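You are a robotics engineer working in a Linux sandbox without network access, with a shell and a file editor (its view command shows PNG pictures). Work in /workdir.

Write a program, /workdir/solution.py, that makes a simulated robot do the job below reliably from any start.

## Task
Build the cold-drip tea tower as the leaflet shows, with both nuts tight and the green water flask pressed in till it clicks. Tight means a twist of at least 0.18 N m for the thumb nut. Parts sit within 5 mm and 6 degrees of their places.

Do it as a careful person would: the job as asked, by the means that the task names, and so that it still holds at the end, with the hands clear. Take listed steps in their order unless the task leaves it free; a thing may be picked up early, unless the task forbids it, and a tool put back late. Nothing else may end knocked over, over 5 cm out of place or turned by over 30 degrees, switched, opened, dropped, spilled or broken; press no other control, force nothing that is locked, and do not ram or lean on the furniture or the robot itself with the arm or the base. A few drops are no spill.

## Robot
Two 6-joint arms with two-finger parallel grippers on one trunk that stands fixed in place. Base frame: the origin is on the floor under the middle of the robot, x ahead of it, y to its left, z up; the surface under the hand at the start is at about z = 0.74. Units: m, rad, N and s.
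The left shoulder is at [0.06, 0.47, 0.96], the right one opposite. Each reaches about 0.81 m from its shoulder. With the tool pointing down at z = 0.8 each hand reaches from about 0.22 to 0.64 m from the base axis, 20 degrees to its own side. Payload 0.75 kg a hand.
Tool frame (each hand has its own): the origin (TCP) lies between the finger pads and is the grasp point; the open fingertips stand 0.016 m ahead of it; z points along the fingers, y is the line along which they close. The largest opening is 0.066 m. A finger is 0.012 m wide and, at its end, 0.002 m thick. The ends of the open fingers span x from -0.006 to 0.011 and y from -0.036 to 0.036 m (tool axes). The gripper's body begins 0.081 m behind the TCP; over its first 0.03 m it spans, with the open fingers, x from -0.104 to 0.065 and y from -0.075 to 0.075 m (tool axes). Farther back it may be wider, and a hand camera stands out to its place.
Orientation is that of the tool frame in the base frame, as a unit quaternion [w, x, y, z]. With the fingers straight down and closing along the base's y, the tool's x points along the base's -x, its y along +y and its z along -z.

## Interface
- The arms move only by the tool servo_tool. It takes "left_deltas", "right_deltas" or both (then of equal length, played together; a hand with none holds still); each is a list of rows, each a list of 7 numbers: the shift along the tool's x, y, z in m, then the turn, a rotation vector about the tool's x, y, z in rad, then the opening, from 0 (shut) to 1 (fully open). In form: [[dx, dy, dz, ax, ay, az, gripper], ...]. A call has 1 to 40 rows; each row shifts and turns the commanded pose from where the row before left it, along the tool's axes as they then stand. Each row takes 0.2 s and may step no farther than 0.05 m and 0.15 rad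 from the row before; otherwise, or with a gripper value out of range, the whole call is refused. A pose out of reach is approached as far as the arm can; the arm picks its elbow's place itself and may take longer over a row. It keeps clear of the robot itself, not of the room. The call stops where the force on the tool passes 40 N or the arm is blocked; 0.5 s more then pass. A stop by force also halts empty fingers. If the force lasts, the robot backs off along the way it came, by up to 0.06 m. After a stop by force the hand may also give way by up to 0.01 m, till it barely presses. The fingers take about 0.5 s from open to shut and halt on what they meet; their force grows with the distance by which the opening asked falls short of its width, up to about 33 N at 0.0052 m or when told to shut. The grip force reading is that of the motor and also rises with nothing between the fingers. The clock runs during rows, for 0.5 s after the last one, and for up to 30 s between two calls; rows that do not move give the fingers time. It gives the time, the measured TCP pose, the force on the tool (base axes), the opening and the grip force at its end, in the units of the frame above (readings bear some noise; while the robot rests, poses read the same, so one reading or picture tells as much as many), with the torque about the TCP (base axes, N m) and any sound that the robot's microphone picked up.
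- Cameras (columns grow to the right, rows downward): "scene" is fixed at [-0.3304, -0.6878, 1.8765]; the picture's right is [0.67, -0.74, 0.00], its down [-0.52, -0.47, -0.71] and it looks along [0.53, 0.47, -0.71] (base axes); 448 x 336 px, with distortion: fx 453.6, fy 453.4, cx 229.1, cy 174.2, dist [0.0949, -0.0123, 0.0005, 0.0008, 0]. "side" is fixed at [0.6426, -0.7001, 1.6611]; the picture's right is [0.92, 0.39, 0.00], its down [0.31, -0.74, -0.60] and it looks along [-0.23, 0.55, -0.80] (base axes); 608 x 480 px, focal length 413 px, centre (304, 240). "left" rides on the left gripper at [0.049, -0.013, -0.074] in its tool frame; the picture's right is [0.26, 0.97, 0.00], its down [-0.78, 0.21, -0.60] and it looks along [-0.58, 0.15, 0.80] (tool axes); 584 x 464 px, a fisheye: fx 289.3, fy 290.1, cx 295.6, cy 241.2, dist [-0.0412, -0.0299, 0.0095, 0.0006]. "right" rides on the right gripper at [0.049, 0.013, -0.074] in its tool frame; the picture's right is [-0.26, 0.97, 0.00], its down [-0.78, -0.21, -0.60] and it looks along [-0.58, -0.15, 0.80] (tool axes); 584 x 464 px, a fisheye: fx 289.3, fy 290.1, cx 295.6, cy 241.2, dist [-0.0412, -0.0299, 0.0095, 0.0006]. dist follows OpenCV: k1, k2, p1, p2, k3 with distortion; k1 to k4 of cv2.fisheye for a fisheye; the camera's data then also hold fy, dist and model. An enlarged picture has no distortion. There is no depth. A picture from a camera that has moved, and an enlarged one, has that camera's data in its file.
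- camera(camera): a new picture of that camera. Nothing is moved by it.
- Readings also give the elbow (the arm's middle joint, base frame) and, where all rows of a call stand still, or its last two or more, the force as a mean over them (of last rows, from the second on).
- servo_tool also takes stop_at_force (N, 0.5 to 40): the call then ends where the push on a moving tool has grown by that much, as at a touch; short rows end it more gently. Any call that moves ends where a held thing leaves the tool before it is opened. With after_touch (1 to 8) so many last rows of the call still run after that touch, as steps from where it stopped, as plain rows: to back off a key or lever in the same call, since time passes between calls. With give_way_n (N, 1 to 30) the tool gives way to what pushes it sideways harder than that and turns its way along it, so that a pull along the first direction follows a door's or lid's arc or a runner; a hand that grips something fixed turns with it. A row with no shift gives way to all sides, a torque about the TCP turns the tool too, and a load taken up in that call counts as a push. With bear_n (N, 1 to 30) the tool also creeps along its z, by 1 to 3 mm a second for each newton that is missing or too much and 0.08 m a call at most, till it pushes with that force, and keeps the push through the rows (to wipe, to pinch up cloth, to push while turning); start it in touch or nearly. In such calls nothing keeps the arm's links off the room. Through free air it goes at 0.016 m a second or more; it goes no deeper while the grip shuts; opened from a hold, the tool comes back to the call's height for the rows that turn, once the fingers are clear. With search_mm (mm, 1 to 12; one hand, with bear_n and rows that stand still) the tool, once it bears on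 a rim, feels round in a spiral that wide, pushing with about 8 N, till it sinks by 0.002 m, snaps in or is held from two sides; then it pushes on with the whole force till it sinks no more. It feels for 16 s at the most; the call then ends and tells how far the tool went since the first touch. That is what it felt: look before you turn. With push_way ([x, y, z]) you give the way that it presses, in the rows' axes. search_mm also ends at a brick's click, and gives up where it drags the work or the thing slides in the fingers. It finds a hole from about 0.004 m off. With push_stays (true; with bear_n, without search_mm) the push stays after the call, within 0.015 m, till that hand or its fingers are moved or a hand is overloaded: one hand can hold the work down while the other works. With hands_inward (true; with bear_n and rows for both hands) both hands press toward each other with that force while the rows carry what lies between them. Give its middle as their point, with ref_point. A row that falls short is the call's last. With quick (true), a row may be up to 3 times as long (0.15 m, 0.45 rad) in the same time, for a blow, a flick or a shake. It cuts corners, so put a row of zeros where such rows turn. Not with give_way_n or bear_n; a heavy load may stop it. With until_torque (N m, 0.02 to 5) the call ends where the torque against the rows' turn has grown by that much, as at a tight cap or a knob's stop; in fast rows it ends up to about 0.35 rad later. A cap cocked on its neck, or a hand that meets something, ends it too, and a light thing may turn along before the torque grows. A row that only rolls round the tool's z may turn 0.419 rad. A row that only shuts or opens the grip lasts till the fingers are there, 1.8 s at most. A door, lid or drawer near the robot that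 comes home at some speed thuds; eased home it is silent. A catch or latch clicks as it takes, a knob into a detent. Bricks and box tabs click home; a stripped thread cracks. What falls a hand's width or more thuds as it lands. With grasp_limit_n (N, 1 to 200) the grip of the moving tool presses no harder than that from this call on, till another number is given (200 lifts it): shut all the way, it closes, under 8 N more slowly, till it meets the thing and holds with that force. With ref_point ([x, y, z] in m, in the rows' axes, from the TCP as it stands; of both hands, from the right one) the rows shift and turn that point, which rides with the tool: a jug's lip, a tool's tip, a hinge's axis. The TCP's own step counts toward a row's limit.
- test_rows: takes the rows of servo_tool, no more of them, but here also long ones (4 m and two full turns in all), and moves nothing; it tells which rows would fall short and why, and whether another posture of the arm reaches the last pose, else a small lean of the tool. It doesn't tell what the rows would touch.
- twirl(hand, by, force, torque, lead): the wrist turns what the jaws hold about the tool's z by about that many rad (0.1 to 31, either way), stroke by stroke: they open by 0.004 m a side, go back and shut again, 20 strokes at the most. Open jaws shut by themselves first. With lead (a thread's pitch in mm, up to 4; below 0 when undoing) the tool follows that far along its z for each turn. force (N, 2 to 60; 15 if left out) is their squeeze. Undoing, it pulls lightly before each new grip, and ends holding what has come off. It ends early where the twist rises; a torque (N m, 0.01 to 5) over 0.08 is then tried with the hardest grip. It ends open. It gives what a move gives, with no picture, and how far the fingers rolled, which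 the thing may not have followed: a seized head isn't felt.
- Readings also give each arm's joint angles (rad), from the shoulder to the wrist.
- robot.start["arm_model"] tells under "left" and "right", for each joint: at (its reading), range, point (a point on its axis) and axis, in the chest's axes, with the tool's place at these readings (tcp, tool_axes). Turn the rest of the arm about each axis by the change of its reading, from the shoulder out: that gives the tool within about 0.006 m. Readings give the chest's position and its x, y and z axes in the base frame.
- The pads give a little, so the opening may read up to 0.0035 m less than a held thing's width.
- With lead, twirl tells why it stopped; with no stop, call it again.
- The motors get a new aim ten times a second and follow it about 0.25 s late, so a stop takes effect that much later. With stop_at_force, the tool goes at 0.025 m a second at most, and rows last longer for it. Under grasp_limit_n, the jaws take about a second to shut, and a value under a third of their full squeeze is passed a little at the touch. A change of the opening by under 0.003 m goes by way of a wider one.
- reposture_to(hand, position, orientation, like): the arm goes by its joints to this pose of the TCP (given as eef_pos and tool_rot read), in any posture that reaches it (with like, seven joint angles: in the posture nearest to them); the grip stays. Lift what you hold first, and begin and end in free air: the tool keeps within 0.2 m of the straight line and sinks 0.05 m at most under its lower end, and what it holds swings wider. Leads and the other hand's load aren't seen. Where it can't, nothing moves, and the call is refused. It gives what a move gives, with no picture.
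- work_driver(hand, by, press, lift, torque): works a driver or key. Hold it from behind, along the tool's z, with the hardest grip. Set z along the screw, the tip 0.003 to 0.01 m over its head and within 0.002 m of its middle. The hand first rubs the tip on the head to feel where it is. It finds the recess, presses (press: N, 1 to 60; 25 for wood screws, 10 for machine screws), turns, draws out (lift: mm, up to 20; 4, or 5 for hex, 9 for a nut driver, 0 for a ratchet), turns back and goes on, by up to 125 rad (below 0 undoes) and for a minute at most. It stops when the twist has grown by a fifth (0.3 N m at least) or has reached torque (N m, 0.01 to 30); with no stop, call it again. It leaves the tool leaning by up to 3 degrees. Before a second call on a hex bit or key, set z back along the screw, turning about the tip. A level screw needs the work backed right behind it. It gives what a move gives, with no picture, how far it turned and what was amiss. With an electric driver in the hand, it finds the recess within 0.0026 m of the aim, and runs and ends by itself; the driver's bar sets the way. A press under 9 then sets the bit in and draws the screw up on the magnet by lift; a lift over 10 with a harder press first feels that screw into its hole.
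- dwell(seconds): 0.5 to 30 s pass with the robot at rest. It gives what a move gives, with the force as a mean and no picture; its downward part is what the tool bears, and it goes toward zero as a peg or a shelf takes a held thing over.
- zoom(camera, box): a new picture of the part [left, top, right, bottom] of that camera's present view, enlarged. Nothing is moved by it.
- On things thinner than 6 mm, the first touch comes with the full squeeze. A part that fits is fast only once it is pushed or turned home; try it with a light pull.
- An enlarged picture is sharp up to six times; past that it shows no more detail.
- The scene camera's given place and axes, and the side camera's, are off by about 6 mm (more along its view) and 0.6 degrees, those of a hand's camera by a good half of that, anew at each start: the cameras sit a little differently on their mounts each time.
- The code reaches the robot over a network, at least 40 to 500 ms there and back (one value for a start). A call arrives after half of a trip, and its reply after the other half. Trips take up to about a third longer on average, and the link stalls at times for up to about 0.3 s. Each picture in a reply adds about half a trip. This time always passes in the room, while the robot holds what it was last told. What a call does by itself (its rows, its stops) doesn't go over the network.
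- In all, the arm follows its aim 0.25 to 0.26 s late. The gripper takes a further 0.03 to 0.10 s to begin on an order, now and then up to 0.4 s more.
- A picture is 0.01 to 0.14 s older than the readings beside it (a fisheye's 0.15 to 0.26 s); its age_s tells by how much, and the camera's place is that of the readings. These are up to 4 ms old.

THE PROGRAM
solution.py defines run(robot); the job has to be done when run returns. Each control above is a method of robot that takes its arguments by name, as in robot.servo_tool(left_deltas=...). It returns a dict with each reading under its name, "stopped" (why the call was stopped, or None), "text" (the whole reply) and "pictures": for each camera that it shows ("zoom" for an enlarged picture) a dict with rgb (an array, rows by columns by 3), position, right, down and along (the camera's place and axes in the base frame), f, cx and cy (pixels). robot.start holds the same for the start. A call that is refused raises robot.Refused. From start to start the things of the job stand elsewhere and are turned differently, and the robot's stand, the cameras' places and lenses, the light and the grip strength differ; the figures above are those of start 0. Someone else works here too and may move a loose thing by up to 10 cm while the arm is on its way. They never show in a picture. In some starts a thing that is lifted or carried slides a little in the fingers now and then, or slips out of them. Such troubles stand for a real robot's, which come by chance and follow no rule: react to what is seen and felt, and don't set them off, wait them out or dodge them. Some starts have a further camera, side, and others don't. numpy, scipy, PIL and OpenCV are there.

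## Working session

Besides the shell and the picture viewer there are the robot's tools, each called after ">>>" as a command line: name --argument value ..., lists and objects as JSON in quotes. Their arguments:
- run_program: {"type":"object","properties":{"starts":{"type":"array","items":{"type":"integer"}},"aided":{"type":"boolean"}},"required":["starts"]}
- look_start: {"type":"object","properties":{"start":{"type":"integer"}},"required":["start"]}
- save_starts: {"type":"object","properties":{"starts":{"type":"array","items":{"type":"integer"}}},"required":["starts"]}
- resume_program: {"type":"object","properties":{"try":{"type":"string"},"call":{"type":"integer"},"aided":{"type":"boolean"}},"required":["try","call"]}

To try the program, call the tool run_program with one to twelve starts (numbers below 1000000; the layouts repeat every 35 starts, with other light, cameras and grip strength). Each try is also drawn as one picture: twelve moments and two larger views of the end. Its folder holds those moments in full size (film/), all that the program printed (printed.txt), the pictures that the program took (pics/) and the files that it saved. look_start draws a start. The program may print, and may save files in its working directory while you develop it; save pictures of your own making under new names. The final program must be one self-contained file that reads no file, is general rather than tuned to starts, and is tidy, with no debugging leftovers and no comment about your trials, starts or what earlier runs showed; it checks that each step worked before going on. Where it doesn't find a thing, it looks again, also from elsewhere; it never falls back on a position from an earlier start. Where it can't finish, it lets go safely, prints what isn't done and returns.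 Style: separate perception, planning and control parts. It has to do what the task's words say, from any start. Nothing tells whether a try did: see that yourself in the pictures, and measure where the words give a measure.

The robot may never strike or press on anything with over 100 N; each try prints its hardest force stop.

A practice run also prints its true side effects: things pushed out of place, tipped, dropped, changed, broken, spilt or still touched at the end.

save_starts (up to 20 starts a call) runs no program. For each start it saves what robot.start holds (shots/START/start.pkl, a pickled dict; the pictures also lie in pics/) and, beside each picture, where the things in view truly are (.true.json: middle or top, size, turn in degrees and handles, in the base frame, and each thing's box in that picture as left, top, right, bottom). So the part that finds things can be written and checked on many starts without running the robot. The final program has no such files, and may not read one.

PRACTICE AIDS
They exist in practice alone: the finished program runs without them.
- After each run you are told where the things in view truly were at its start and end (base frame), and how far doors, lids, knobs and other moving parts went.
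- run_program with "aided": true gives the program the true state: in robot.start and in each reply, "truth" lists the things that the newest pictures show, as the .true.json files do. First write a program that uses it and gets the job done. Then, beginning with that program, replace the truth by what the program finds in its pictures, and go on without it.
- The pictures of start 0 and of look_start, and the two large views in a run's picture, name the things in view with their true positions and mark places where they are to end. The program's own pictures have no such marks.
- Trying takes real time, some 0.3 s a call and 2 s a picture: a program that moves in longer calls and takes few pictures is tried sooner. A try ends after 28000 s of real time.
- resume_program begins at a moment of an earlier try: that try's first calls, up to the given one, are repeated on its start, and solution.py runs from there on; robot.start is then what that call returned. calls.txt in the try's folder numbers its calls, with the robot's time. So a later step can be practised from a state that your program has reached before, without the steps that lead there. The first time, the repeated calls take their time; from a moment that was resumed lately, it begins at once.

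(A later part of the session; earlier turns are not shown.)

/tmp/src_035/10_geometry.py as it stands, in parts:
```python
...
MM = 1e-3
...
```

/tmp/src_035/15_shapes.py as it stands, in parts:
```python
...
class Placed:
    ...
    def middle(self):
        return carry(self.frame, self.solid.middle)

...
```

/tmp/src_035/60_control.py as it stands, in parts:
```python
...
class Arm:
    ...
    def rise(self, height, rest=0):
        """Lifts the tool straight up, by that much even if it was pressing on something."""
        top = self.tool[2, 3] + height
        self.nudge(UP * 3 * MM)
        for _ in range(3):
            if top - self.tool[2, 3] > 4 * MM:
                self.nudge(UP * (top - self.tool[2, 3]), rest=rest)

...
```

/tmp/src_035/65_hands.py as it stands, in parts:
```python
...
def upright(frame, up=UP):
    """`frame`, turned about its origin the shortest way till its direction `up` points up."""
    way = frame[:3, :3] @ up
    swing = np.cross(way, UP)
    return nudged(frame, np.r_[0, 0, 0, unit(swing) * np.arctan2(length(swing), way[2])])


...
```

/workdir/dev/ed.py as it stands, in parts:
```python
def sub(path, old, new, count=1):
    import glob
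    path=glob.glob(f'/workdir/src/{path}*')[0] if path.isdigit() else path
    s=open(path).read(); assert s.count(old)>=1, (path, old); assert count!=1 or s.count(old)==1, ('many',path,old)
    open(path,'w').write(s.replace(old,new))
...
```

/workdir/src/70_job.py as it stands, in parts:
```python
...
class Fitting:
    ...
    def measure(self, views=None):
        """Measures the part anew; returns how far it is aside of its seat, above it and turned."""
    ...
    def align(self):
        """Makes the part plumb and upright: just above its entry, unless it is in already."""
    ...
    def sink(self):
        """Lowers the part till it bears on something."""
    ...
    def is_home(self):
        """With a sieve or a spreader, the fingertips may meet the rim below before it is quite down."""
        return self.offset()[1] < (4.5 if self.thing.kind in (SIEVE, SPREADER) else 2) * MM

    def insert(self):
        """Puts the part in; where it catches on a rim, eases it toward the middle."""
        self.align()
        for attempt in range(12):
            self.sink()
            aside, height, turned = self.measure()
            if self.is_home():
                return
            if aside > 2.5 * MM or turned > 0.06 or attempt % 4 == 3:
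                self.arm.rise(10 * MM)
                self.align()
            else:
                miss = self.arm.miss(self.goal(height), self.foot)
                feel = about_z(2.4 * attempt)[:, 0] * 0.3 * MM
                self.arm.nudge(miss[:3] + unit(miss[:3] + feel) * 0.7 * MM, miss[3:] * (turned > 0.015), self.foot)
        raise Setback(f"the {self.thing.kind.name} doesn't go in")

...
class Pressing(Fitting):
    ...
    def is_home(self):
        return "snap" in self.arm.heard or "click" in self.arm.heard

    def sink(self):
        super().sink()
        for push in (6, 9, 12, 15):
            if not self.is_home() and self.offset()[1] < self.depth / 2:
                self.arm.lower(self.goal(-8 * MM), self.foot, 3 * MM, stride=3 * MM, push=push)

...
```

```bash
cd /workdir && ./lg 035_start140 | grep -E "measure|SETBACK|STEP|plan" | cut -c1-175 | head -60
```

```text
 52 94 CHECKPOINT STEP post real 336 cpu 47 06:17
 52 94 plan fit post l c0.7 t-20 at [376 161 758] q[-0.7 0.8 1.5 -0.3 1.2 -0.6] > l c1.0 t70 at [478 -112 864] q[-0.8 1.1 0.9 -1.5 0.7 1.7]
 67 151 measure post 0.81 change [0 -0.4 0.7 3.8 6.2 3.9] off seat [-2.4 2.1 41.1 11.6 12.4 -4.6] true [479 -118 924] y180.0 t1
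 74 156 measure post 0.87 change [-0.2 -0.2 -0.2 0.1 0.2 0] off seat [0.2 -0.3 27.4 -5.2 -7.9 -2.2] true [478 -118 911] y180.0 t1
 86 166 measure post 0.81 change [-1.2 1.9 0 19 9.3 0.1] off seat [0.7 -0.9 21.7 11.2 10.2 11.8] true [481 -120 906] y-180.0 t1
 96 175 measure post 0.89 change [0.8 0.6 -0.9 2.2 -8.5 0.5] off seat [1 -0.1 7.6 -43.6 -42.8 -2] true [475 -112 892] y180.0 t3
 104 182 measure post 0.82 change [2.2 -8.7 0.4 -67.8 -17.9 -2] off seat [0.5 -0 7.7 -65.5 -49.3 -2] true [471 -108 892] y179.0 t5
 122 198 measure post 0.83 change [-0.8 1 -0.5 3.1 10.5 -0.6] off seat [0.9 -0.1 12.6 -62.3 -24 13.2] true [474 -110 897] y180.0 t4
 130 204 measure post 0.83 change [1.9 -7.7 0.4 -58.8 -19 -0] off seat [0.6 0.2 12.9 -79.3 -36.9 7.7] true [472 -106 897] y179.0 t5
 144 216 measure post 0.75 change [-1.5 2.3 0.1 6.7 12.4 -0.7] off seat [0.4 0.2 20.3 -58.2 -11.8 18.4] true [474 -110 903] y179.0 t3
 150 221 measure post 0.86 change [0.4 -2.9 0.9 -16.2 -4.6 0.2] off seat [0.4 -2.3 30.3 -59.8 -13.6 11.7] true [474 -112 914] y179.0 t3
 157 227 measure post 0.84 change [-0.6 0.6 0.1 -1.4 6.7 0] off seat [-1 -0 28.4 -2.4 7.2 -13] true [476 -118 912] y178.0 t0
 178 245 measure post 0.87 change [-2 3.5 -0.4 29.6 17.9 -0.6] off seat [-0.2 0.1 0.7 14.7 31.3 -4.8] true [479 -119 885] y178.0 t2
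 185 251 measure post 0.83 change [0.4 0 0.6 -0 3.3 -0] off seat [0.3 -0 0.6 -0 3.3 1] true [476 -117 885] y179.0 t0
 185 251 CHECKPOINT STEP post real 539 cpu 59 06:21
 185 251 plan fit post l c0.8 t-0 at [495 107 760] q[-0.7 1 0.9 -0 1.2 -0.7] > l c0.7 t90 at [469 18 861] q[-1.1 1 1.4 -1.2 -1.3 0.7]
 204 289 measure post 0.77 change [0 0.9 0.9 3.5 -2.8 4.1] off seat [1 4.3 46.9 3.3 1 -4.8] true [480 22 931] y-92.0 t0
 213 296 measure post 0.77 change [0 -0.2 -0 1.9 -1.4 -0] off seat [0.5 -0.5 28.4 5.6 0.2 -7.6] true [480 17 913] y-92.0 t0
 224 306 measure post 0.85 change [-0.9 -0.5 0.4 0.4 8.8 0] off seat [0.1 -0.9 21.6 7.8 0.1 -4.5] true [479 17 906] y-92.0 t0
 237 317 measure post 0.83 change [1.2 -0.4 0.6 -2.2 -7.4 -0] off seat [0.8 -0.3 1 2.1 -12.7 -6.4] true [478 19 885] y-91.0 t1
 244 323 measure post 0.77 change [1.2 0.1 -0.1 -5.2 5.4 0] off seat [0.8 -0.2 -0.1 -5.2 5.4 0.4] true [479 19 885] y-91.0 t0
 244 323 CHECKPOINT STEP glass carafe real 639 cpu 67 06:22
 244 323 plan fit carafe l c0.2 t-60 at [548 236 819] q[-0.8 0.8 1.5 1.3 1.1 0.9] > l c0.7 t-60 at [467 -49 844] q[-1.1 1 1.1 1.2 0.9 1.4]
 261 363 measure carafe 0.79 change [-0.2 0.1 -0.1 0.1 -0.1 -0.2] off seat [-0.8 0.1 34.1 -7.6 1.7 0] true [478 -49 841] y-98.0 t0
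 269 370 measure carafe 0.78 change [-0.2 -0.9 0.1 -1.6 0.1 -0.5] off seat [-0.6 -1.5 7.8 -6.7 -2.2 -0] true [478 -50 815] y-98.0 t0
 278 378 measure carafe 0.78 change [0.1 0.7 -0.1 1.4 0.4 -0.8] off seat [0.3 1 7.9 6.4 2.8 0] true [479 -49 815] y-98.0 t1
 292 390 measure carafe 0.75 change [-1.4 0.7 0.5 3.7 18.1 -0.4] off seat [0.7 0.1 1.8 25.7 11.9 0] true [479 -51 808] y-98.0 t2
 300 398 measure carafe 0.76 change [0.5 0.7 0.6 -1.2 -10.7 0.7] off seat [0.6 0.6 0.6 -1.2 -10.7 -0] true [478 -49 808] y-98.0 t0
 300 398 CHECKPOINT STEP china funnel real 751 cpu 78 06:24
 300 398 plan fit funnel l c0.8 t50 at [587 396 762] q[0.2 0.9 1.5 -1.2 0.9 2.2] > l c0.8 t50 at [471 -50 864] q[-1.1 1 0.9 0.9 0.9 -1.5]
 316 440 measure funnel 0.83 change [0.2 -0.2 -1.7 -4.7 -50.8 -0.2] off seat [1.2 2.8 28.8 2.9 -57.2 0] true [478 -46 880] y99.0 t3
 323 446 measure funnel 0.81 change [-0.1 0.5 -0.5 1.8 -0.5 -0.2] off seat [0.4 -0.3 13.4 -4.8 1.4 -0] true [478 -49 865] y99.0 t1
 337 458 measure funnel 0.89 change [-0.1 -0.3 0.3 -2.7 2.6 0] off seat [0.1 -0.7 0.7 -5.1 -9.9 0] true [478 -50 852] y99.0 t0
 345 466 measure funnel 0.85 change [0.2 -0.3 0.7 -1.2 -5.5 -0.1] off seat [0.1 0.1 0.2 -1.2 -5.5 0] true [478 -49 852] y100.0 t0
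 345 466 CHECKPOINT STEP square-holed shelf real 841 cpu 89 06:26
 345 466 plan fit squar r c1.4 t40 at [473 -206 760] q[0.8 0.7 1.9 -1.4 0.5 2.1] > r c0.8 t40 at [474 -131 900] q[0.5 0.5 1.6 0.8 0.9 -1.5]
 360 505 measure squar 0.72 change [0.9 -0.5 0.8 2.2 -13.3 -2.4] off seat [0.9 -3.6 164.5 -1.9 -2.2 2.2] true [479 -53 1050] y88.0 t1
 370 515 measure squar 0.75 change [0.1 -0.4 0.1 0.4 2.7 1.4] off seat [0.3 -0.8 122.5 -1.8 -1.1 17.6] true [479 -50 1008] y89.0 t1
 399 543 measure squar 0.74 change [0.5 0.3 -0 -7.3 28.4 -8.5] off seat [1.2 1.2 2.1 11 27.5 8.1] true [480 -47 888] y89.0 t1
 405 549 measure squar 0.76 change [-0.1 0 -0.4 -1.2 -2.2 1.2] off seat [0.2 0.1 1.4 5.7 -24.8 0.3] true [478 -49 887] y89.0 t2
 414 558 measure squar 0.76 change [-1 -0.1 0.7 3.1 11.3 -6.4] off seat [-0.5 -0.1 0.7 3.1 11.2 -1.7] true [477 -49 886] y89.0 t0
 414 558 CHECKPOINT STEP leaf chamber real 977 cpu 105 06:28
 414 558 plan fit chamber l c0.1 t-60 at [364 393 800] q[0.1 0.7 1.8 -0.6 1.6 -0.4] > l c0.5 t-60 at [467 -49 937] q[-1.1 0.8 1 1.1 0.9 1.6]
 431 598 measure chamber 0.90 change [0 -0.1 -0.2 0 -4 -0.3] off seat [1.7 -1.3 40.3 0.5 3.5 -0] true [480 -50 954] y36.0 t0
 440 606 measure chamber 0.91 change [-0.7 -0.2 0 -1.7 -12.4 -0.4] off seat [-1.2 0.3 16.4 2.3 -18.4 0] true [476 -48 930] y32.0 t1
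 454 619 measure chamber 0.91 change [-0 0.4 0.2 0.9 0.1 -0.8] off seat [0.6 1.5 0.7 -7.9 -30.4 0] true [477 -49 915] y32.0 t2
 462 627 measure chamber 0.90 change [0.2 0.6 0.4 -0.4 -3.7 -0] off seat [0 -0.1 0.7 -0.4 -3.7 -0] true [478 -50 914] y32.0 t0
 462 627 CHECKPOINT STEP sieve real 1089 cpu 116 06:30
 462 627 plan fit sieve l c0.1 t-60 at [385 264 799] q[-0.1 0.7 1.8 -0.9 1.4 -0.6] > l c0.8 t-60 at [465 -49 963] q[-1.1 0.8 1 1.1 1 1.6]
 478 665 measure sieve 0.83 change [0.9 0.1 0.1 5.4 -11.4 -0.1] off seat [-0.5 1.7 67.5 19.7 -0.4 -0] true [478 -49 1000] y-167.0 t1
 485 672 measure sieve 0.87 change [-0.6 -0.6 0.2 -6.3 5.9 0.1] off seat [-0.7 -0.1 51.5 -12.9 -2.5 -0] true [477 -50 984] y-167.0 t1
 508 692 measure sieve 0.88 change [1.7 0.3 -0.2 5.8 -5.2 0.3] off seat [1.5 -0.3 0.6 -3.2 -27.4 -0] true [481 -50 934] y-168.0 t1
 516 700 measure sieve 0.83 change [-2.4 0.8 -0.2 2.6 -17.1 0] off seat [-0.1 0.6 -0.1 2.6 -17.1 -0] true [478 -49 933] y-171.0 t0
 516 700 CHECKPOINT STEP tea ball real 1199 cpu 125 06:32
 516 700 plan fit ball r c0.4 t20 at [281 -12 765] q[1 0.7 1.5 0.5 0.8 -1.4] > r c0.6 t20 at [476 -52 986] q[0.7 0.6 0.9 0.1 1.2 -0.3]
 532 737 measure ball 0.80 change [1 2 0.4 0.1 0 -0] off seat [4.3 0.9 36.6 -5.5 -1.6 -0] true [482 -48 1011] y-57.0 t0
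 540 744 measure ball 0.78 change [0.1 -0.2 0.5 -0.1 -0.1 0] off seat [-0.2 0.1 8.5 -7.8 -8.6 -0] true [477 -49 982] y-56.0 t0
 550 762 CHECKPOINT STEP drip spreader real 1268 cpu 131 06:33
 550 762 plan fit spreader r c0.2 t-40 at [287 -196 761] q[1 0.8 1.5 -0.2 1.4 -0.2] > r c0.6 t-40 at [466 -50 977] q[1 0.5 1.2 -0.6 1 -1.9]
 565 788 measure spreader 0.94 change [-1.1 0.4 0.4 3 -0.4 0.2] off seat [0.2 -0.5 30.6 5.5 6.2 0] true [478 -50 995] y-91.0 t0
```

```bash
cd /workdir && ./lg 035_start140 74 150 | cut -c1-150
```

```text
 74 156 measure post 0.87 change [-0.2 -0.2 -0.2 0.1 0.2 0] off seat [0.2 -0.3 27.4 -5.2 -7.9 -2.2] true [478 -118 911] y180.0 t1
 75 159  nudge l [-0.4 0.1 -2.5] went [-0.3 0.1 -1.6] F [0.8 -0.4 0.1] 0.2
 76 160  nudge l [0 0 -2.5] went [0.4 0.5 -1.9] F [-6.7 -0 0.6] -0.1
 77 161  nudge l [-0.4 -0.5 -2] went [0.5 -0.8 -0.9] F [2 -0.1 0.2] 0.4
 78 162  nudge l [-1 0.3 0] went [-1.4 0.4 -0.9] F [-5.9 -0.3 -0.2] -0.8
 78 162 lower l miss [0.2 -0.3 -0.2 -3.7 -1.4 -4] F [-4.5 3.9 -0.2]
 79 163  nudge l [0 0 -3] went [1 -0.4 0.5] F [-6.7 0.1 1] 0.3
 80 164  nudge l [0 0 -3] went [0.8 0 -1.2] F [-8.9 0.8 2.7] 1.8
 81 165  nudge l [0 0 -3] went [0.8 -0.5 0.3] F [-6.4 0.1 3.3] 2.6
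 82 166  nudge l [0 0 -3] went [1 -0.2 -0.1] F [-7.1 0.7 4.8] 4.1
 82 166 lower l miss [-1.7 2.8 -29.7 8 -0.9 -6.7] F [-4.7 5.4 4.8]
 86 166 measure post 0.81 change [-1.2 1.9 0 19 9.3 0.1] off seat [0.7 -0.9 21.7 11.2 10.2 11.8] true [481 -120 906] y-180.0 t1
 87 169  nudge l [-1.8 0.5 0] [-11.2 -10.2 -11.8] went [0.2 -0.1 -0.3] F [7.7 -0.3 -1.9] -1.1
 88 170  nudge l [0 0 -3] went [-0.1 0 -0.2] F [5.3 0.5 2.5] 3.0
 89 171  nudge l [0 0 -3] went [-0.3 0.1 -3.6] F [4.3 -0.9 0.1] 0.6
 90 172  nudge l [0 0 -3] went [-0.6 0.3 -4.9] F [4.5 -0.6 1] 1.5
 91 173  nudge l [0 0 -3] went [0.1 -0 -2.4] F [3.3 -1 4.2] 4.6
 92 174  nudge l [0 0 -3] went [0 -0.2 -1.5] F [0.3 0.3 6] 6.0
 92 174 lower l miss [-0.3 0.4 -16.8 45.4 32.5 1.5] F [0.4 0 6]
 96 175 measure post 0.89 change [0.8 0.6 -0.9 2.2 -8.5 0.5] off seat [1 -0.1 7.6 -43.6 -42.8 -2] true [475 -112 892] y180.0 t3
 97 178  nudge l [0 0 3] went [-0.9 -0.1 -0.7] F [8.3 -0.3 -0.7] 0.3
 98 179  nudge l [0 0 10.7] went [-1 0.2 0.2] F [7.3 -1.1 -3.9] -3.0
 99 180  nudge l [0 0 10.5] went [-1.3 0.1 0.1] F [12.4 -2.6 -8.1] -6.5
 100 181  nudge l [0 0 10.4] went [-0.9 0.1 0.5] F [10.4 -1.5 -8.8] -7.5
 104 182 measure post 0.82 change [2.2 -8.7 0.4 -67.8 -17.9 -2] off seat [0.5 -0 7.7 -65.5 -49.3 -2] true [471 -108 892] y179.0 t5
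 105 185  nudge l [0 0 0] [65.5 49.3 2] went [3.6 0.7 21.4] F [-7.2 -0.5 0.7] 0.1
 105 185 lower l miss [-3.7 2 -21.4 27.6 10.5 -10.3] F [-5.6 4.6 0.7]
 106 186  nudge l [-4 -1.1 0] went [-3.3 -2.8 0.7] F [7.3 0.1 -2.7] -2.1
 107 187  nudge l [-0.7 1.7 0] went [-0.4 0.6 0.1] F [7.8 -0.2 -2.6] -1.9
 108 188  nudge l [-0.4 1.1 -2.5] went [0.4 2.1 -1.4] F [6.3 0.9 -2.5] -1.9
 109 189  nudge l [-0.8 -1.1 -2.5] went [-2.2 -0.8 -3.9] F [6.3 1.1 -2.7] -2.1
 110 189  nudge l [1.3 -0.2 0] went [0.8 -0.8 -0.8] F [6.4 0.2 -2.7] -2.1
 111 190  nudge l [0.5 0.5 -1.8] went [0.5 -0.3 -2.2] F [6.9 0.7 1.4] 2.1
 112 191  nudge l [-0 0.8 0] went [-0.3 0.4 -0.4] F [-0.6 -1 -0.4] -0.4
 112 191 lower l miss [0.5 0.1 0.8 45.5 21.6 -6.3] F [-1.1 -0.3 -0.4]
 113 192  nudge l [0 0 -3] went [-0.1 0.4 -3.8] F [6.1 0.1 -1] -0.3
 114 193  nudge l [0 0 -3] went [-0.4 0.2 -2.8] F [2.3 0.4 3] 3.3
 115 194  nudge l [0 0 -3] went [0.1 0.1 -0.3] F [-2.3 0.2 3.3] 3.0
 116 195  nudge l [0 0 -3] went [0.1 -0.1 -0.2] F [-7 1.1 2.1] 1.3
 117 196  nudge l [0 0 -3] went [1.1 -0 -0.3] F [-7.4 1.2 3.9] 3.0
 118 197  nudge l [0 0 -3] went [0.8 -0.3 -0.4] F [-5.9 0.6 4.9] 4.2
 118 197 lower l miss [-0.8 0.9 -21.3 65.5 35.3 -7.8] F [-3.9 4.4 4.9]
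 122 198 measure post 0.83 change [-0.8 1 -0.5 3.1 10.5 -0.6] off seat [0.9 -0.1 12.6 -62.3 -24 13.2] true [474 -110 897] y180.0 t4
 123 200  nudge l [0 0 3] went [-0.7 -0.1 -0.4] F [8.5 -0 -3.3] -2.3
 124 201  nudge l [0 0 10.4] went [-1 0.3 0.1] F [5.2 -1 -5.4] -4.8
 125 202  nudge l [0 0 10.3] went [-0.7 0.2 0.3] F [9.5 -0.9 -6.9] -5.8
 126 203  nudge l [0 0 10] went [-0.8 0.8 0.2] F [7.5 -0.7 -8] -7.1
 130 204 measure post 0.83 change [1.9 -7.7 0.4 -58.8 -19 -0] off seat [0.6 0.2 12.9 -79.3 -36.9 7.7] true [472 -106 897] y179.0 t5
 131 207  nudge l [0 0 0] [79.3 36.9 -7.7] went [2.7 -1.6 23.1] F [-7.1 -0.2 1.1] 0.5
 131 207 lower l miss [-1.5 2.9 -23.1 30 0.5 -3.3] F [-5.3 4.7 1.1]
 132 208  nudge l [-3.1 1.1 0] went [-2.4 0.5 -1] F [8.6 0.5 -2.7] -2.0
 133 209  nudge l [-0.7 0.6 -2.5] went [-1.3 -0.3 -1] F [7.7 0.8 -2.1] -1.5
 134 210  nudge l [0.6 0.9 -2.5] went [2 0.5 -0.1] F [5.6 -0.5 -2.8] -2.3
 135 211  nudge l [-1.4 0.3 -2.5] went [-1.7 -0 -2.9] F [6.4 0.2 -2.8] -2.2
 136 212  nudge l [0.3 0.3 -2.5] went [-0.5 0.2 -4.5] F [5.2 -0.6 -1.8] -1.3
 137 213  nudge l [0.9 0.1 -2.5] went [1 0.3 -2.7] F [4 0 -1.5] -1.1
 138 214  nudge l [0 0 -1.9] went [-0.9 0.3 -3.7] F [6.5 1.1 0.5] 1.1
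 139 215  nudge l [0.8 -0.4 0] went [1 -0.3 -0.1] F [5.8 3 2.2] 2.7
 139 215 lower l miss [-0.2 0.1 1.8 53.7 18.7 -10.2] F [6.3 -1.8 2.2]
 140 216  nudge l [0 0 -3] went [1.7 -0.7 -0.1] F [5.3 1.8 4.3] 4.8
 140 216 lower l miss [-0.9 1.7 -28.1 64.9 23.9 -12] F [5.1 -2.3 4.3]
 144 216 measure post 0.75 change [-1.5 2.3 0.1 6.7 12.4 -0.7] off seat [0.4 0.2 20.3 -58.2 -11.8 18.4] true [474 -110 903] y179.0 t3
 145 219  nudge l [0 0 3] went [-0 -0.9 1.8] F [-0.3 -0.6 -2.5] -2.5
 146 220  nudge l [0 0 8.2] went [1 -0.5 6.6] F [0.6 -0.2 -3.4] -3.3
 150 221 measure post 0.86 change [0.4 -2.9 0.9 -16.2 -4.6 0.2] off seat [0.4 -2.3 30.3 -59.8 -13.6 11.7] true [474 -112 914] y179.0 t3
```

```bash
cd /workdir && cat > /tmp/e.py <<'E'
from ed import *
sub('70',"""        self.align()
        for attempt in range(12):
            self.sink()
            aside, height, turned = self.measure()
            if self.is_home():
                return
            if aside > 2.5 * MM or turned > 0.06 or attempt % 4 == 3:
                self.arm.rise(10 * MM)
""","""        self.align()
        stalls, before = 0, np.inf
        for attempt in range(14):
            self.sink()
            aside, height, turned = self.measure()
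            if self.is_home():
                return
            stalls, before = (stalls + 1) * (height > before - 1.5 * MM), height
            astray = height > self.depth - 8 * MM and (aside > 2.5 * MM or turned > 0.06)
            if astray or stalls % 4 == 3:
                self.arm.rise(10 * MM)
""")
sub('70',"where it catches on a rim, eases it toward the middle.","where it catches, eases it toward the middle and upright.")
E
./q /tmp/e.py; cat src/10_geometry.py src/15_shapes.py src/20_parts.py
```

```text
"""Builds the cold-drip tea tower with two arms.

Geometry    rigid motions, the arms' kinematics and the shapes of the parts
Perception  self-calibration of the arms; finding and measuring parts in pictures
Planning    grasps, placements and collision-free paths
Control     accurate motion of the soft arms
Job         the leaflet's steps, each one checked before the next
"""
import collections
import contextlib
import copy
import functools
import itertools
from typing import NamedTuple

import cv2
import numpy as np
import scipy.sparse as sparse
from scipy.linalg import block_diag
from scipy.sparse.csgraph import connected_components, dijkstra
from scipy.spatial import ConvexHull, KDTree
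from scipy.spatial.distance import cdist
from scipy.spatial.transform import Rotation

# ======================================================================================
# Geometry: rigid motions
# ======================================================================================

MM = 1e-3
TABLE_Z = 0.74
UP = np.array([0.0, 0.0, 1.0])


def turn(vector):
    """Rotation matrix of a rotation vector."""
    return cv2.Rodrigues(np.array(vector, float))[0]


def turn_of(matrix):
    """Rotation vector of a rotation matrix."""
    return Rotation.from_matrix(matrix).as_rotvec()


def about_x(angle):
    c, s = np.cos(angle), np.sin(angle)
    return np.array([[1, 0, 0], [0, c, -s], [0, s, c]])


def about_y(angle):
    c, s = np.cos(angle), np.sin(angle)
    return np.array([[c, 0, s], [0, 1, 0], [-s, 0, c]])


def about_z(angle):
    c, s = np.cos(angle), np.sin(angle)
    return np.array([[c, -s, 0], [s, c, 0], [0, 0, 1]])


def pose(position=(0, 0, 0), rotation=None):
    result = np.eye(4)
    result[:3, 3] = position
    if rotation is not None:
        result[:3, :3] = rotation
    return result


def inverse(frame):
    return np.linalg.inv(frame)


def carry(frame, points):
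    """Points given in `frame`, expressed in its parent frame."""
    return np.asarray(points) @ frame[:3, :3].T + frame[:3, 3]


def within(frame, points):
    """Points given in the parent frame, expressed in `frame`."""
    return (np.asarray(points) - frame[:3, 3]) @ frame[:3, :3]


def nudged(frame, twist):
    """`frame` shifted by twist[:3] and turned about its origin by twist[3:] (parent axes)."""
    return pose(frame[:3, 3] + twist[:3], turn(twist[3:]) @ frame[:3, :3])


def difference(frame, reference):
    """The twist that nudges `reference` into `frame`."""
    return np.r_[frame[:3, 3] - reference[:3, 3], turn_of(frame[:3, :3] @ reference[:3, :3].T)]


def raised(frame, height):
    return pose(UP * height) @ frame


def spun(frame, angle):
    """`frame` turned about its own z."""
    return frame @ pose(rotation=about_z(angle))


def length(vectors):
    return np.linalg.norm(vectors, axis=-1)


def unit(vectors):
    return vectors / (length(vectors)[..., None] + 1e-12)


def wrap(angle, period=2 * np.pi):
    return (angle + period / 2) % period - period / 2


def heading(vector):
    return np.arctan2(vector[..., 1], vector[..., 0])


# ======================================================================================
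# Geometry: the arms
# ======================================================================================

SIDES = {"left": 1, "right": -1}
UPPER_ARM = np.array([0.05955, 0.0, 0.3])
FOREARM = 0.3
HAND_LENGTH = 0.1998
JOINT_LOW = np.array([-3.054, -1.815, 0.035, -3.054, -1.833, -3.054])
JOINT_HIGH = np.array([3.054, 1.222, 3.107, 3.054, 2.199, 3.054])
JOINT_MARGIN = np.array([0.05, 0.012, 0.05, 0.05, 0.05, 0.05])
FULL_GAP = 0.066


def aimed(azimuth, tilt, roll=0.0):
    """The tool's axes when it points down and then tilts toward an azimuth."""
    return about_z(azimuth) @ about_y(np.pi - tilt) @ about_z(roll)


class Chain:
    """One arm's kinematics: as its motors tell it, and as it truly is.

    `errors` holds the shift (3) and turn (3) of the shoulder, the zero errors of joints
    2 to 6 (5) and the shift (3) and turn (3) of the camera on its mount.
    """

    ERROR_SPREAD = np.array([0.01] * 3 + [0.012] * 5 + [0.05] * 3 + [0.004] * 3 + [0.005] * 3)

    def __init__(self, side, shoulder, mount):
        self.side = side
        self.shoulder = np.array(shoulder, float)
        self.mount = mount
        self.errors = np.zeros(len(self.ERROR_SPREAD))

    def links(self, q):
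        """A point on each joint's axis, the axes and the tool pose, by the motors."""
        waist = about_z(q[0])
        upper = waist @ about_y(q[1])
        fore = upper @ about_y(q[2])
        roll = fore @ about_z(q[3])
        tool = roll @ about_y(q[4]) @ about_z(q[5])
        elbow = self.shoulder + upper @ UPPER_ARM
        wrist = elbow + fore[:, 2] * FOREARM
        points = np.array([self.shoulder, self.shoulder, elbow, wrist, wrist, wrist])
        axes = np.array([UP, upper[:, 1], fore[:, 1], fore[:, 2], roll[:, 1], tool[:, 2]])
        return points, axes, pose(wrist + tool[:, 2] * HAND_LENGTH, tool)

    def motor_pose(self, q):
        return self.links(q)[2]

    def motor_joints(self, tool, flipped=False):
        """Joint angles (elbow up) for tool poses by the motors; NaN where out of reach."""
        wrist = tool[..., :3, 3] - HAND_LENGTH * tool[..., :3, 2] - self.shoulder
        span, upper = length(wrist), length(UPPER_ARM)
        span = np.where((0.05 < span) & (span < upper + FOREARM), span, np.nan)
        crook = np.arctan2(UPPER_ARM[0], UPPER_ARM[2])
        waist = heading(wrist)
        lean = (np.arctan2(length(wrist[..., :2]), wrist[..., 2]) - crook
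                - np.arccos((upper ** 2 + span ** 2 - FOREARM ** 2) / (2 * upper * span)))
        bend = crook + np.arccos((span ** 2 - upper ** 2 - FOREARM ** 2) / (2 * upper * FOREARM))
        level = (tool[..., 0, :3] + 1j * tool[..., 1, :3]) * np.exp(-1j * waist)[..., None]
        plane = (level.real + 1j * tool[..., 2, :3]) * np.exp(1j * (lean + bend))[..., None]
        s = -1 if flipped else 1
        return np.stack([waist, lean, bend, np.arctan2(s * level.imag[..., 2], s * plane.real[..., 2]),
                         s * np.arccos(np.clip(plane.imag[..., 2], -1, 1)),
                         np.arctan2(s * plane.imag[..., 1], -s * plane.imag[..., 0])], -1)

    def jacobian(self, q, point=(0, 0, 0)):
        """Twist of a point of the tool for each joint's turn."""
        points, axes, tool = self.links(q)
        return np.vstack([np.cross(axes, carry(tool, point) - points).T, axes.T])

    def base(self):
        rotation = turn(self.errors[3:6])
        return pose(self.shoulder + self.errors[:3] - rotation @ self.shoulder, rotation)

    def zero_errors(self):
        return np.r_[0, self.errors[6:11]]

    def tool(self, q):
        """Where the tool truly is at these readings."""
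        return self.base() @ self.motor_pose(q + self.zero_errors())

    def limbs(self, q):
        """The true frames of the forearm and the upper arm, with z along them."""
        points, axes, _ = self.links(q + self.zero_errors())
        ways = unit(points[2:4] - points[1:3])
        return [self.base() @ pose(start, np.c_[np.cross(axes[1], way), axes[1], way])
                for start, way in zip(points[2:0:-1], ways[::-1])]

    def joints(self, tool, flipped=False):
        """The readings at which the tool truly has these poses; NaN where out of reach."""
        return self.motor_joints(inverse(self.base()) @ tool, flipped) - self.zero_errors()

    def eye(self):
        """The camera's true pose in the tool frame."""
        return nudged(self.mount, self.errors[11:])

    def camera(self, q):
        return self.tool(q) @ self.eye()

    def camera_jacobian(self, q):
        """Twist of the camera for a change of each of the errors."""
        points, axes, tool = self.links(q + self.zero_errors())
        base = self.base()
        tool = base @ tool
        points = carry(base, np.vstack([[self.shoulder] * 3, points[1:]]))
        axes = np.vstack([np.eye(3), axes[1:] @ base[:3, :3].T])
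        result = np.zeros((6, len(self.errors)))
        result[:3, :3] = np.eye(3)
        result[:3, 3:11] = np.cross(axes, (tool @ self.eye())[:3, 3] - points).T
        result[3:, 3:11] = axes.T
        result[:3, 11:14] = result[3:, 14:17] = tool[:3, :3]
        return result


# ======================================================================================
# Geometry: solids (dimensions are given in mm and kept in m)
# ======================================================================================

def circle(radius, height, step, centre=(0, 0)):
    """Points and tangents round a level circle."""
    angle = np.linspace(0, 2 * np.pi, max(12, int(2 * np.pi * radius / step)), endpoint=False)
    c, s, zero = np.cos(angle), np.sin(angle), np.zeros(len(angle))
    return np.c_[centre[0] + radius * c, centre[1] + radius * s, zero + height], np.c_[-s, c, zero]


def stretch(start, end, step):
    """Points and tangents along a straight line."""
    start, way = np.asarray(start, float), np.subtract(end, start)
    count = max(1, round(length(way) / step))
    return start + (np.arange(count)[:, None] + 0.5) / count * way, np.tile(unit(way), (count, 1))


def joined(lines):
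    return tuple(np.vstack(part) for part in zip(*lines))


def thinned(points, step):
    """A subset of the points about `step` apart; earlier points are preferred."""
    tree, wanted, chosen = KDTree(points), np.ones(len(points), bool), []
    while wanted.any():
        chosen.append(wanted.argmax())
        wanted[tree.query_ball_point(points[chosen[-1]], 0.8 * step)] = False
    return points[chosen]


class Lathe:
    """A solid of revolution about z; its profile is a closed chain of (radius, height)."""

    CELL, BORDER = 0.25 * MM, 12 * MM

    def __init__(self, *profile):
        self.profile = np.array(profile, float) * MM
        self.low = np.array([0, self.profile[:, 1].min() - self.BORDER])
        cells = np.ceil((self.profile.max(0) + self.BORDER - self.low) / self.CELL).astype(int)
        whole = np.where(self.profile[:, :1] > 0, self.profile, self.profile - [0.1, 0])
        inside = np.zeros(cells[::-1], np.uint8)
        cv2.fillPoly(inside, [np.rint((whole - self.low) / self.CELL).astype(np.int32)], 1)
        self.field = self.CELL * (cv2.distanceTransform(1 - inside, cv2.DIST_L2, 0) + inside
                                  - cv2.distanceTransform(inside, cv2.DIST_L2, 0)).T

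    def distance(self, points):
        at = (np.stack([np.hypot(points[..., 0], points[..., 1]), points[..., 2]], -1)
              - self.low) / self.CELL
        near = np.clip(at, 0, np.array(self.field.shape) - 1)
        cell = np.rint(near).astype(int)
        return self.field[cell[..., 0], cell[..., 1]] + length(at - near) * self.CELL

    def edges(self, eye, step):
        """Creases and outlines as seen from `eye`, hidden ones too."""
        lines = []
        for before, (r, z), after in zip(np.roll(self.profile, 1, 0), self.profile,
                                         np.roll(self.profile, -1, 0)):
            if r > 3 * MM and unit((r, z) - before) @ unit(after - (r, z)) < 0.85:
                lines.append(circle(r, z, step))
            if abs(after[1] - z) > 1.5 * MM and min(r, after[0]) > 0:
                cosine = (r + (after[0] - r) * (eye[2] - z) / (after[1] - z)) / length(eye[:2])
                for side in (1, -1) if abs(cosine) < 0.95 else ():
                    way = about_z(heading(eye) + side * np.arccos(cosine))[:, 0]
                    lines.append(stretch(way * r + UP * z, way * after[0] + UP * after[1], step))
        return joined(lines)

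    def skin(self, step):
        rings = [self.profile] + [stretch(a, b, step)[0] for a, b in
                                  itertools.pairwise(self.profile) if length(a - b) > step]
        return np.vstack([circle(r, z, step)[0] for r, z in np.vstack(rings)])


class Ball:
    def __init__(self, radius):
        self.radius = radius * MM
        self.centre = UP * self.radius

    def distance(self, points):
        return length(points - self.centre) - self.radius

    def edges(self, eye, step):
        way, inset = unit(eye - self.centre), self.radius ** 2 / length(eye - self.centre)
        axes = about_z(heading(way)) @ about_y(np.arccos(way[2]))
        points, tangents = circle(np.sqrt(max(self.radius ** 2 - inset ** 2, 0)), inset, step)
        return points @ axes.T + self.centre, tangents @ axes.T

    def skin(self, step):
        return np.vstack([circle(self.radius * np.sin(a), self.radius * (1 - np.cos(a)), step)[0]
                          for a in np.linspace(0, np.pi, 7)])


class Prism:
    """An upright prism on a rounded rectangle (or circle), with bevelled ends."""

    def __init__(self, size, heights, corner=0.0, x=0.0, bevel=0.0):
        self.half = np.array(size, float) * MM / 2
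        self.heights = np.array(heights, float) * MM
        self.corner, self.bevel = corner * MM, bevel * MM
        self.centre = np.array([x * MM, 0])

    def distance(self, points):
        over = np.abs(points[..., :2] - self.centre) - self.half + self.corner
        flat = length(np.maximum(over, 0)) + np.minimum(over.max(-1), 0) - self.corner
        high = np.abs(points[..., 2] - self.heights.mean()) - np.ptp(self.heights) / 2
        flat, high = flat + self.bevel, high + self.bevel
        return (np.hypot(np.maximum(flat, 0), np.maximum(high, 0))
                + np.minimum(np.maximum(flat, high), 0) - self.bevel)

    def corners(self):
        return self.centre + (self.half - self.corner) * [[1, 1], [-1, 1], [-1, -1], [1, -1]]

    def rim(self, height, step):
        lines, corners = [], self.corners()
        for k, (here, ahead) in enumerate(zip(corners, np.roll(corners, -1, 0))):
            if self.corner > 2 * MM:
                points, tangents = circle(self.corner, height, step, here)
                quarter = np.arange(len(points)) * 4 // len(points) == k
                lines.append((points[quarter], tangents[quarter]))
            if length(ahead - here) > MM:
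                out = about_z((k + 1) * np.pi / 2)[:2, 0] * self.corner
                lines.append(stretch([*here + out, height], [*ahead + out, height], step))
        return joined(lines)

    def edges(self, eye, step):
        lines = []
        for height, end in zip(self.heights, (-UP, UP)):
            points, tangents = self.rim(height, step)
            diagonal = np.cross(tangents, UP) + end
            graze = unit(np.cross(tangents, eye - points))
            graze *= np.sign((graze * diagonal).sum(1))[:, None]
            outline = (graze * diagonal).sum(1, keepdims=True) > 1
            lines.append((points + self.bevel * (np.where(outline, graze, unit(diagonal)) - diagonal),
                          tangents))
        for corner, signs in zip(self.corners(), ([1, 1], [-1, 1], [-1, -1], [1, -1])):
            graze = unit(eye[:2] - corner)[::-1] * [1, -1]
            graze *= np.sign(graze @ signs)
            if graze @ signs > 1 or self.corner <= 2 * MM:
                at = corner + self.corner * (graze if graze @ signs > 1 else unit(np.array(signs)))
                lines.append(stretch([*at, self.heights[0]], [*at, self.heights[1]], step))
        return joined(lines)

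    def skin(self, step):
        levels = np.linspace(*self.heights, 2 + int(np.ptp(self.heights) / step))
        return np.vstack([self.rim(z, step)[0] for z in levels])


class Countersink(Prism):
    """The mouth of a hole, which narrows downward at 45 degrees."""

    def distance(self, points):
        flat = (np.abs(points[..., :2] - self.centre) - self.half).max(-1)
        return np.maximum((flat + self.heights[1] - points[..., 2]) / np.sqrt(2), super().distance(points))


def bore(diameter, heights, x=0.0):
    return Prism((diameter, diameter), heights, diameter / 2, x)


class Hull:
    """The convex hull of some corners."""

    def __init__(self, corners):
        self.corners = np.array(corners, float) * MM
        hull = ConvexHull(self.corners)
        self.faces = self.corners[hull.simplices]
        planes = np.unique(hull.equations.round(9), axis=0)
        self.normals, self.offsets = planes[:, :3], planes[:, 3]
        self.middle = (self.corners.min(0) + self.corners.max(0)) / 2
        self.reach = length(self.corners - self.middle).max()

    def distance(self, points):
        return (points @ self.normals.T + self.offsets).max(-1)

    def hides(self, points, eye, margin):
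        """For which points the line to the eye comes within `margin` of the hull."""
        outside = points @ self.normals.T + self.offsets - margin
        rate = (eye - points) @ self.normals.T + 1e-12
        crossing = -outside / rate
        return (np.where(rate < 0, crossing, 0).max(1, initial=0)
                < np.where(rate > 0, crossing, 1).min(1, initial=1))

    def skin(self, step):
        points = [self.corners]
        for a, b, c in self.faces:
            count = int(3 * max(length(b - a), length(c - a)) / step) + 1
            u, v = np.triu_indices(count + 1)
            points.append(a + np.outer(u, b - a) / count + np.outer(count - v, c - a) / count)
        return thinned(np.vstack(points), step)


def box(xs, ys, zs):
    return Hull(list(itertools.product(xs, ys, zs)))


class Placed:
    """A solid set at a pose."""

    def __init__(self, solid, frame):
        self.solid, self.frame = solid, frame

    @property
    def middle(self):
        return carry(self.frame, self.solid.middle)

    def distance(self, points):
        return self.solid.distance(within(self.frame, points))

    def hides(self, points, eye, margin):
        return self.solid.hides(within(self.frame, points), within(self.frame, eye), margin)

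    def edges(self, eye, step):
        points, tangents = self.solid.edges(within(self.frame, eye), step)
        return carry(self.frame, points), tangents @ self.frame[:3, :3].T

    def skin(self, step):
        return carry(self.frame, self.solid.skin(step))


class Shape:
    """Solids joined, less holes. Its origin is the middle of its foot, with z up."""

    def __init__(self, *solids, holes=()):
        self.solids, self.holes = solids, tuple(holes)
        self.skin = np.vstack([solid.skin(9 * MM) for solid in solids])
        self.middle = (self.skin.min(0) + self.skin.max(0)) / 2 * UP
        self.height = self.skin[:, 2].max()
        self.reach = length(self.skin - self.middle).max()
        self.hull = Hull(self.skin / MM)

    def distance(self, points):
        return np.max([np.min([solid.distance(points) for solid in self.solids], 0)]
                      + [-hole.distance(points) for hole in self.holes], 0)

    def edges(self, eye, step):
        """Points and tangents of the edges that show from `eye`."""
        points, tangents = joined([solid.edges(eye, step) for solid in self.solids + self.holes])
        keep = np.abs(self.distance(points)) < 0.6 * MM
        keep[keep] = ~self.hides(points[keep], eye, -0.2 * MM)
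        return points[keep], tangents[keep]

    def hides(self, points, eye, margin):
        """For which points the line to the eye comes within `margin` of the shape."""
        way = unit(eye - points)
        ahead = ((self.middle - points) * way).sum(1)
        chord = (self.reach + 3 * MM) ** 2 - length(self.middle - points) ** 2 + ahead ** 2
        chord = np.sqrt(np.maximum(chord, 0))
        along = np.maximum(ahead - chord, 1.5 * MM)
        last = np.minimum(ahead + chord, length(eye - points))
        hidden = np.zeros(len(points), bool)
        live = np.flatnonzero(along < last)
        while len(live):
            ladder = along[live, None] + np.arange(8) * 1.2 * MM
            gap = self.distance(points[live, None] + way[live, None] * ladder[..., None]) - margin
            hidden[live] = gap.min(1) < 0
            along[live] = ladder[:, -1] + np.maximum(gap[:, -1], 1.2 * MM)
            live = live[~hidden[live] & (along[live] < last[live])]
        return hidden



# ======================================================================================
# Geometry: the robot's body
# ======================================================================================

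FINGER = Hull([(x, y, z) for x, z, ys in (
    (-3, 16, (0, 2)), (9, 16, (0, 2)), (-21, -38, (5, 23)), (20, -38, (5, 23)),
    (-27, -58, (7, 27)), (23, -58, (7, 27)), (-21, -80, (8, 27)), (21, -80, (8, 27))) for y in ys])
PAD = np.array([3, 0, 9]) * MM
FINGER_PIECES = (FINGER, box((15, 30), (6, 27), (-64, -44)))
HAND_PIECES = (
    box((-20, 20), (-76, 76), (-110, -80)),
    box((-34, 34), (-34, 34), (-225, -85)),
    Hull([(x, y, z) for x, z in ((-35, -110), (-88, -94), (-103, -100), (-113, -122), (-72, -144),
                                 (-35, -137)) for y in (-24, 24)]))
CAMERA_PIECE = Hull([(x, y, z) for x, z in ((30, -86), (58, -76), (66, -87), (53, -99), (30, -94))
                     for y in (-12, 12)])
THROAT = box((-20, 20), (-30, 30), (-80, -55))  # between the fingers' roots
ARM_PIECE = box((-30, 30), (-34, 34), (-30, 300))
SHOULDER = Hull([about_z(k * np.pi / 5) @ (105, 0, z) for k in range(10) for z in (-150, 60)])
PLATFORM = box((-400, 205), (-700, 700), (600, 835))


def finger_frames(gap):
    """The frames of the two fingers in the tool frame; one is the other's mirror image."""
    return [pose((0, side * gap / 2, 0), np.diag([1, side, 1])) for side in (1, -1)]


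def hand_pieces(side, gap):
    """The hand's solids in the tool frame: the fingers first."""
    return ([Placed(piece, frame) for piece in FINGER_PIECES for frame in finger_frames(gap)]
            + [Placed(piece, pose()) for piece in HAND_PIECES]
            + [Placed(CAMERA_PIECE, pose((0, -14 * MM * SIDES[side], 0)))])


def arm_pieces(chain, q, gap):
    """The solids of a hand, its forearm and its upper arm in the base frame."""
    tool = chain.tool(q)
    return ([Placed(piece.solid, tool @ piece.frame) for piece in hand_pieces(chain.side, gap)]
            + [Placed(ARM_PIECE, frame) for frame in chain.limbs(q)])


# ======================================================================================
# Geometry: the parts
# ======================================================================================

POST_OFFSET = 68
WOOD = (0.33, -0.3, -0.3)
BRASS = (0.22, -0.65, -0.25)


def resting(shape, axes):
    """The pose in which a shape, so turned, touches the floor with its middle about over the origin."""
    return pose((-(axes @ shape.middle)[0], 0, -(shape.skin @ axes[2]).min()), axes)


class Kind:
    """What is known of a kind of part beforehand.

    `tint` is its colour against the mat's, as the logarithms of red/green, blue/green and
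    brightness. `period` is the least turn that leaves it the same: 0 if it is round.
    `rest` is how it is laid out on the table.
    """

    def __init__(self, name, shape, tint, period=0.0, tilt=0.0):
        self.name, self.shape, self.period = name, shape, period
        self.tint, self.rest = np.array(tint), resting(shape, about_y(tilt))

    def _tilts(self, margin):
        """The tilts at which it lies with its weight at least that angle within what bears it."""
        if 0 < self.period < 2 * np.pi or isinstance(self.shape.solids[0], Ball):
            return [np.arccos(self.rest[2, 2])]
        section = np.mgrid[-0.04:0:0.5 * MM, 0:1, 0:0.1:0.5 * MM].reshape(3, -1).T
        section = section[self.shape.distance(section) <= 0][:, ::2]
        centre = [0, np.average(section[:, 1], weights=section[:, 0])]
        outline = np.vstack([section, section * [-1, 1]]) - centre
        corners = outline[ConvexHull(outline).vertices]
        sides = unit(np.roll(corners, -1, 0) - corners)
        room = np.minimum(-(unit(corners) * sides).sum(1), (unit(np.roll(corners, -1, 0)) * sides).sum(1))
        return [tilt for tilt in np.sort(heading(sides[room > margin])) if tilt > -0.01]

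    def rests(self):
        """All the ways in which it may come to lie after a fall."""
        return [resting(self.shape, about_y(tilt)) for tilt in self._tilts(0.02)]

    def leans(self):
        """The tilts at which it may be let go, the best first; a flat part tips onto its foot by itself."""
        tilts = [tilt for tilt in self._tilts(0.12) if np.cos(tilt) > -0.1]
        return tilts if len(tilts) > 1 else np.radians(range(0, 81, 5))


def square(width, heights, x=0.0, bevel=0.0):
    return Prism((width, width), heights, bevel, x, bevel)


def board(*holes):
    return Shape(Prism((180, 56), (0, 12), 8.5, bevel=1), holes=holes)


PLINTH = Kind("marble plinth", Shape(
    Prism((190, 110), (0, 30), 12, bevel=2),
    holes=[bore(64, (25, 30))] + [hole for x in (POST_OFFSET, -POST_OFFSET) for hole in (
        square(16.6, (6, 28.4), x), Countersink((19.8, 19.8), (28.4, 30), x=x))]),
    (-0.04, -0.17, -0.05), np.pi)
POST = Kind("post", Shape(
    square(16, (0, 26), bevel=0.7), square(22, (24, 134), bevel=0.5),
    square(16, (132, 252), bevel=0.5), Lathe((0, 250), (3.9, 250), (3.9, 276.5), (0, 277))),
    WOOD, np.pi / 2, tilt=np.pi / 2)
SQUARE_SHELF = Kind("square-holed shelf", board(
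    *[square(17.4, (0, 12), x) for x in (POST_OFFSET, -POST_OFFSET)], bore(37.6, (0, 12))),
    WOOD, np.pi)
ROUND_SHELF = Kind("round-holed shelf", board(
    *[bore(10.2, (0, 12), x) for x in (POST_OFFSET, -POST_OFFSET)], bore(23.3, (0, 12))),
    WOOD, np.pi)
CARAFE = Kind("glass carafe", Shape(Lathe(
    (0, 0), (27.5, 0), (30.5, 2), (30.5, 52), (25, 66), (25, 85), (21.5, 85), (21.5, 66), (27, 52),
    (27, 5), (0, 5))), (-0.04, -0.06, -0.15))
FUNNEL = Kind("china funnel", Shape(Lathe(
    (4, 0), (20, 0), (21, 8), (27, 8), (27, 20), (26, 20), (4, 7))), (0.11, -0.15, 0.25))
CHAMBER = Kind("leaf chamber", Shape(Lathe(
    (0, 0), (17, 0), (17.5, 14.5), (27, 14.5), (27, 75), (23.3, 75), (23.3, 20), (0, 18))),
    (0.43, -0.63, -0.4))
SIEVE = Kind("sieve", Shape(Lathe(
    (0, 0), (20.7, 0), (22, 2), (22, 48), (27, 48), (27, 57), (26, 58), (18.8, 58), (18.8, 48),
    (20.5, 46), (20.5, 4), (0, 4))), (0.08, -0.12, -0.05))
TEA_BALL = Kind("tea ball", Shape(Ball(13.5)), (0.03, -0.46, -0.25))
SPREADER = Kind("drip spreader", Shape(Lathe(
    (0, 0), (16.5, 0), (17.5, 6.5), (26, 6.5), (26, 17), (23, 17), (20, 11), (0, 8))), (-0.15, 0.2, -0.1))
NUT = Kind("thumb nut", Shape(Lathe(
    (4.2, 0), (13.4, 0), (13.7, 16), (7.1, 24), (0, 26), (0, 16), (4.2, 16))), BRASS)
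KNOB = Kind("dripper's knob", Shape(Placed(
    Lathe((0, 20), (2.3, 20), (2.3, 28), (5.7, 28), (5.7, 33.2), (0, 33.2)),
    pose(UP * 26.3 * MM, about_x(np.pi / 2)))), (0, 0, -0.8))
DRIPPER = Kind("brass dripper", Shape(Lathe(
    (0, 0), (9.7, 0), (11, 2), (11, 18), (22, 18), (22, 40), (17.4, 40), (16.2, 39), (16.2, 27.3),
    (0, 27.3)), *KNOB.shape.solids), BRASS, 2 * np.pi)
FLASK = Kind("green water flask", Shape(Lathe(
    (0, 0), (15.5, 0), (15.3, 15), (30, 30), (30, 88), (26.5, 88), (26.5, 30.5), (3, 15), (0, 15))),
    (-0.39, -0.4, -0.25))
LID = Kind("walnut lid", Shape(
    Lathe((0, 0), (23, 0), (25, 8), (0, 8)), Prism((60, 60), (7, 13), 30, bevel=1),
    Prism((16.6, 16.6), (10, 27), 8.3, bevel=1.2)), WOOD)
DISH = Kind("tiny dish", Shape(Lathe(
    (0, 0), (18, 0), (27.5, 12), (25.5, 12), (17, 3), (0, 3))), (0.05, -0.17, 0.35))
STOCK = {PLINTH: 1, POST: 2, SQUARE_SHELF: 1, ROUND_SHELF: 1, CARAFE: 1, FUNNEL: 1, CHAMBER: 1,
         SIEVE: 1, TEA_BALL: 1, SPREADER: 1, NUT: 2, DRIPPER: 1, FLASK: 1, LID: 1, DISH: 1}


class Thing(Placed):
    """A part, and where it is believed to be."""

    def __init__(self, kind, frame):
        super().__init__(kind.shape, frame)
        self.kind = kind

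    def spin_like(self, frame):
        """Turns a round part about its own axis till it is as near to `frame` as may be."""
        if not self.kind.period:
            self.frame = spun(self.frame, heading(frame[:3, 0] @ self.frame[:3, :3]))

    def face(self, way):
        """Turns a post, which is too slim for its turn to show, square to what holds it."""
        if self.kind is POST:
            self.frame = spun(self.frame, wrap(heading(way @ self.frame[:3, :3]), POST.period))
```

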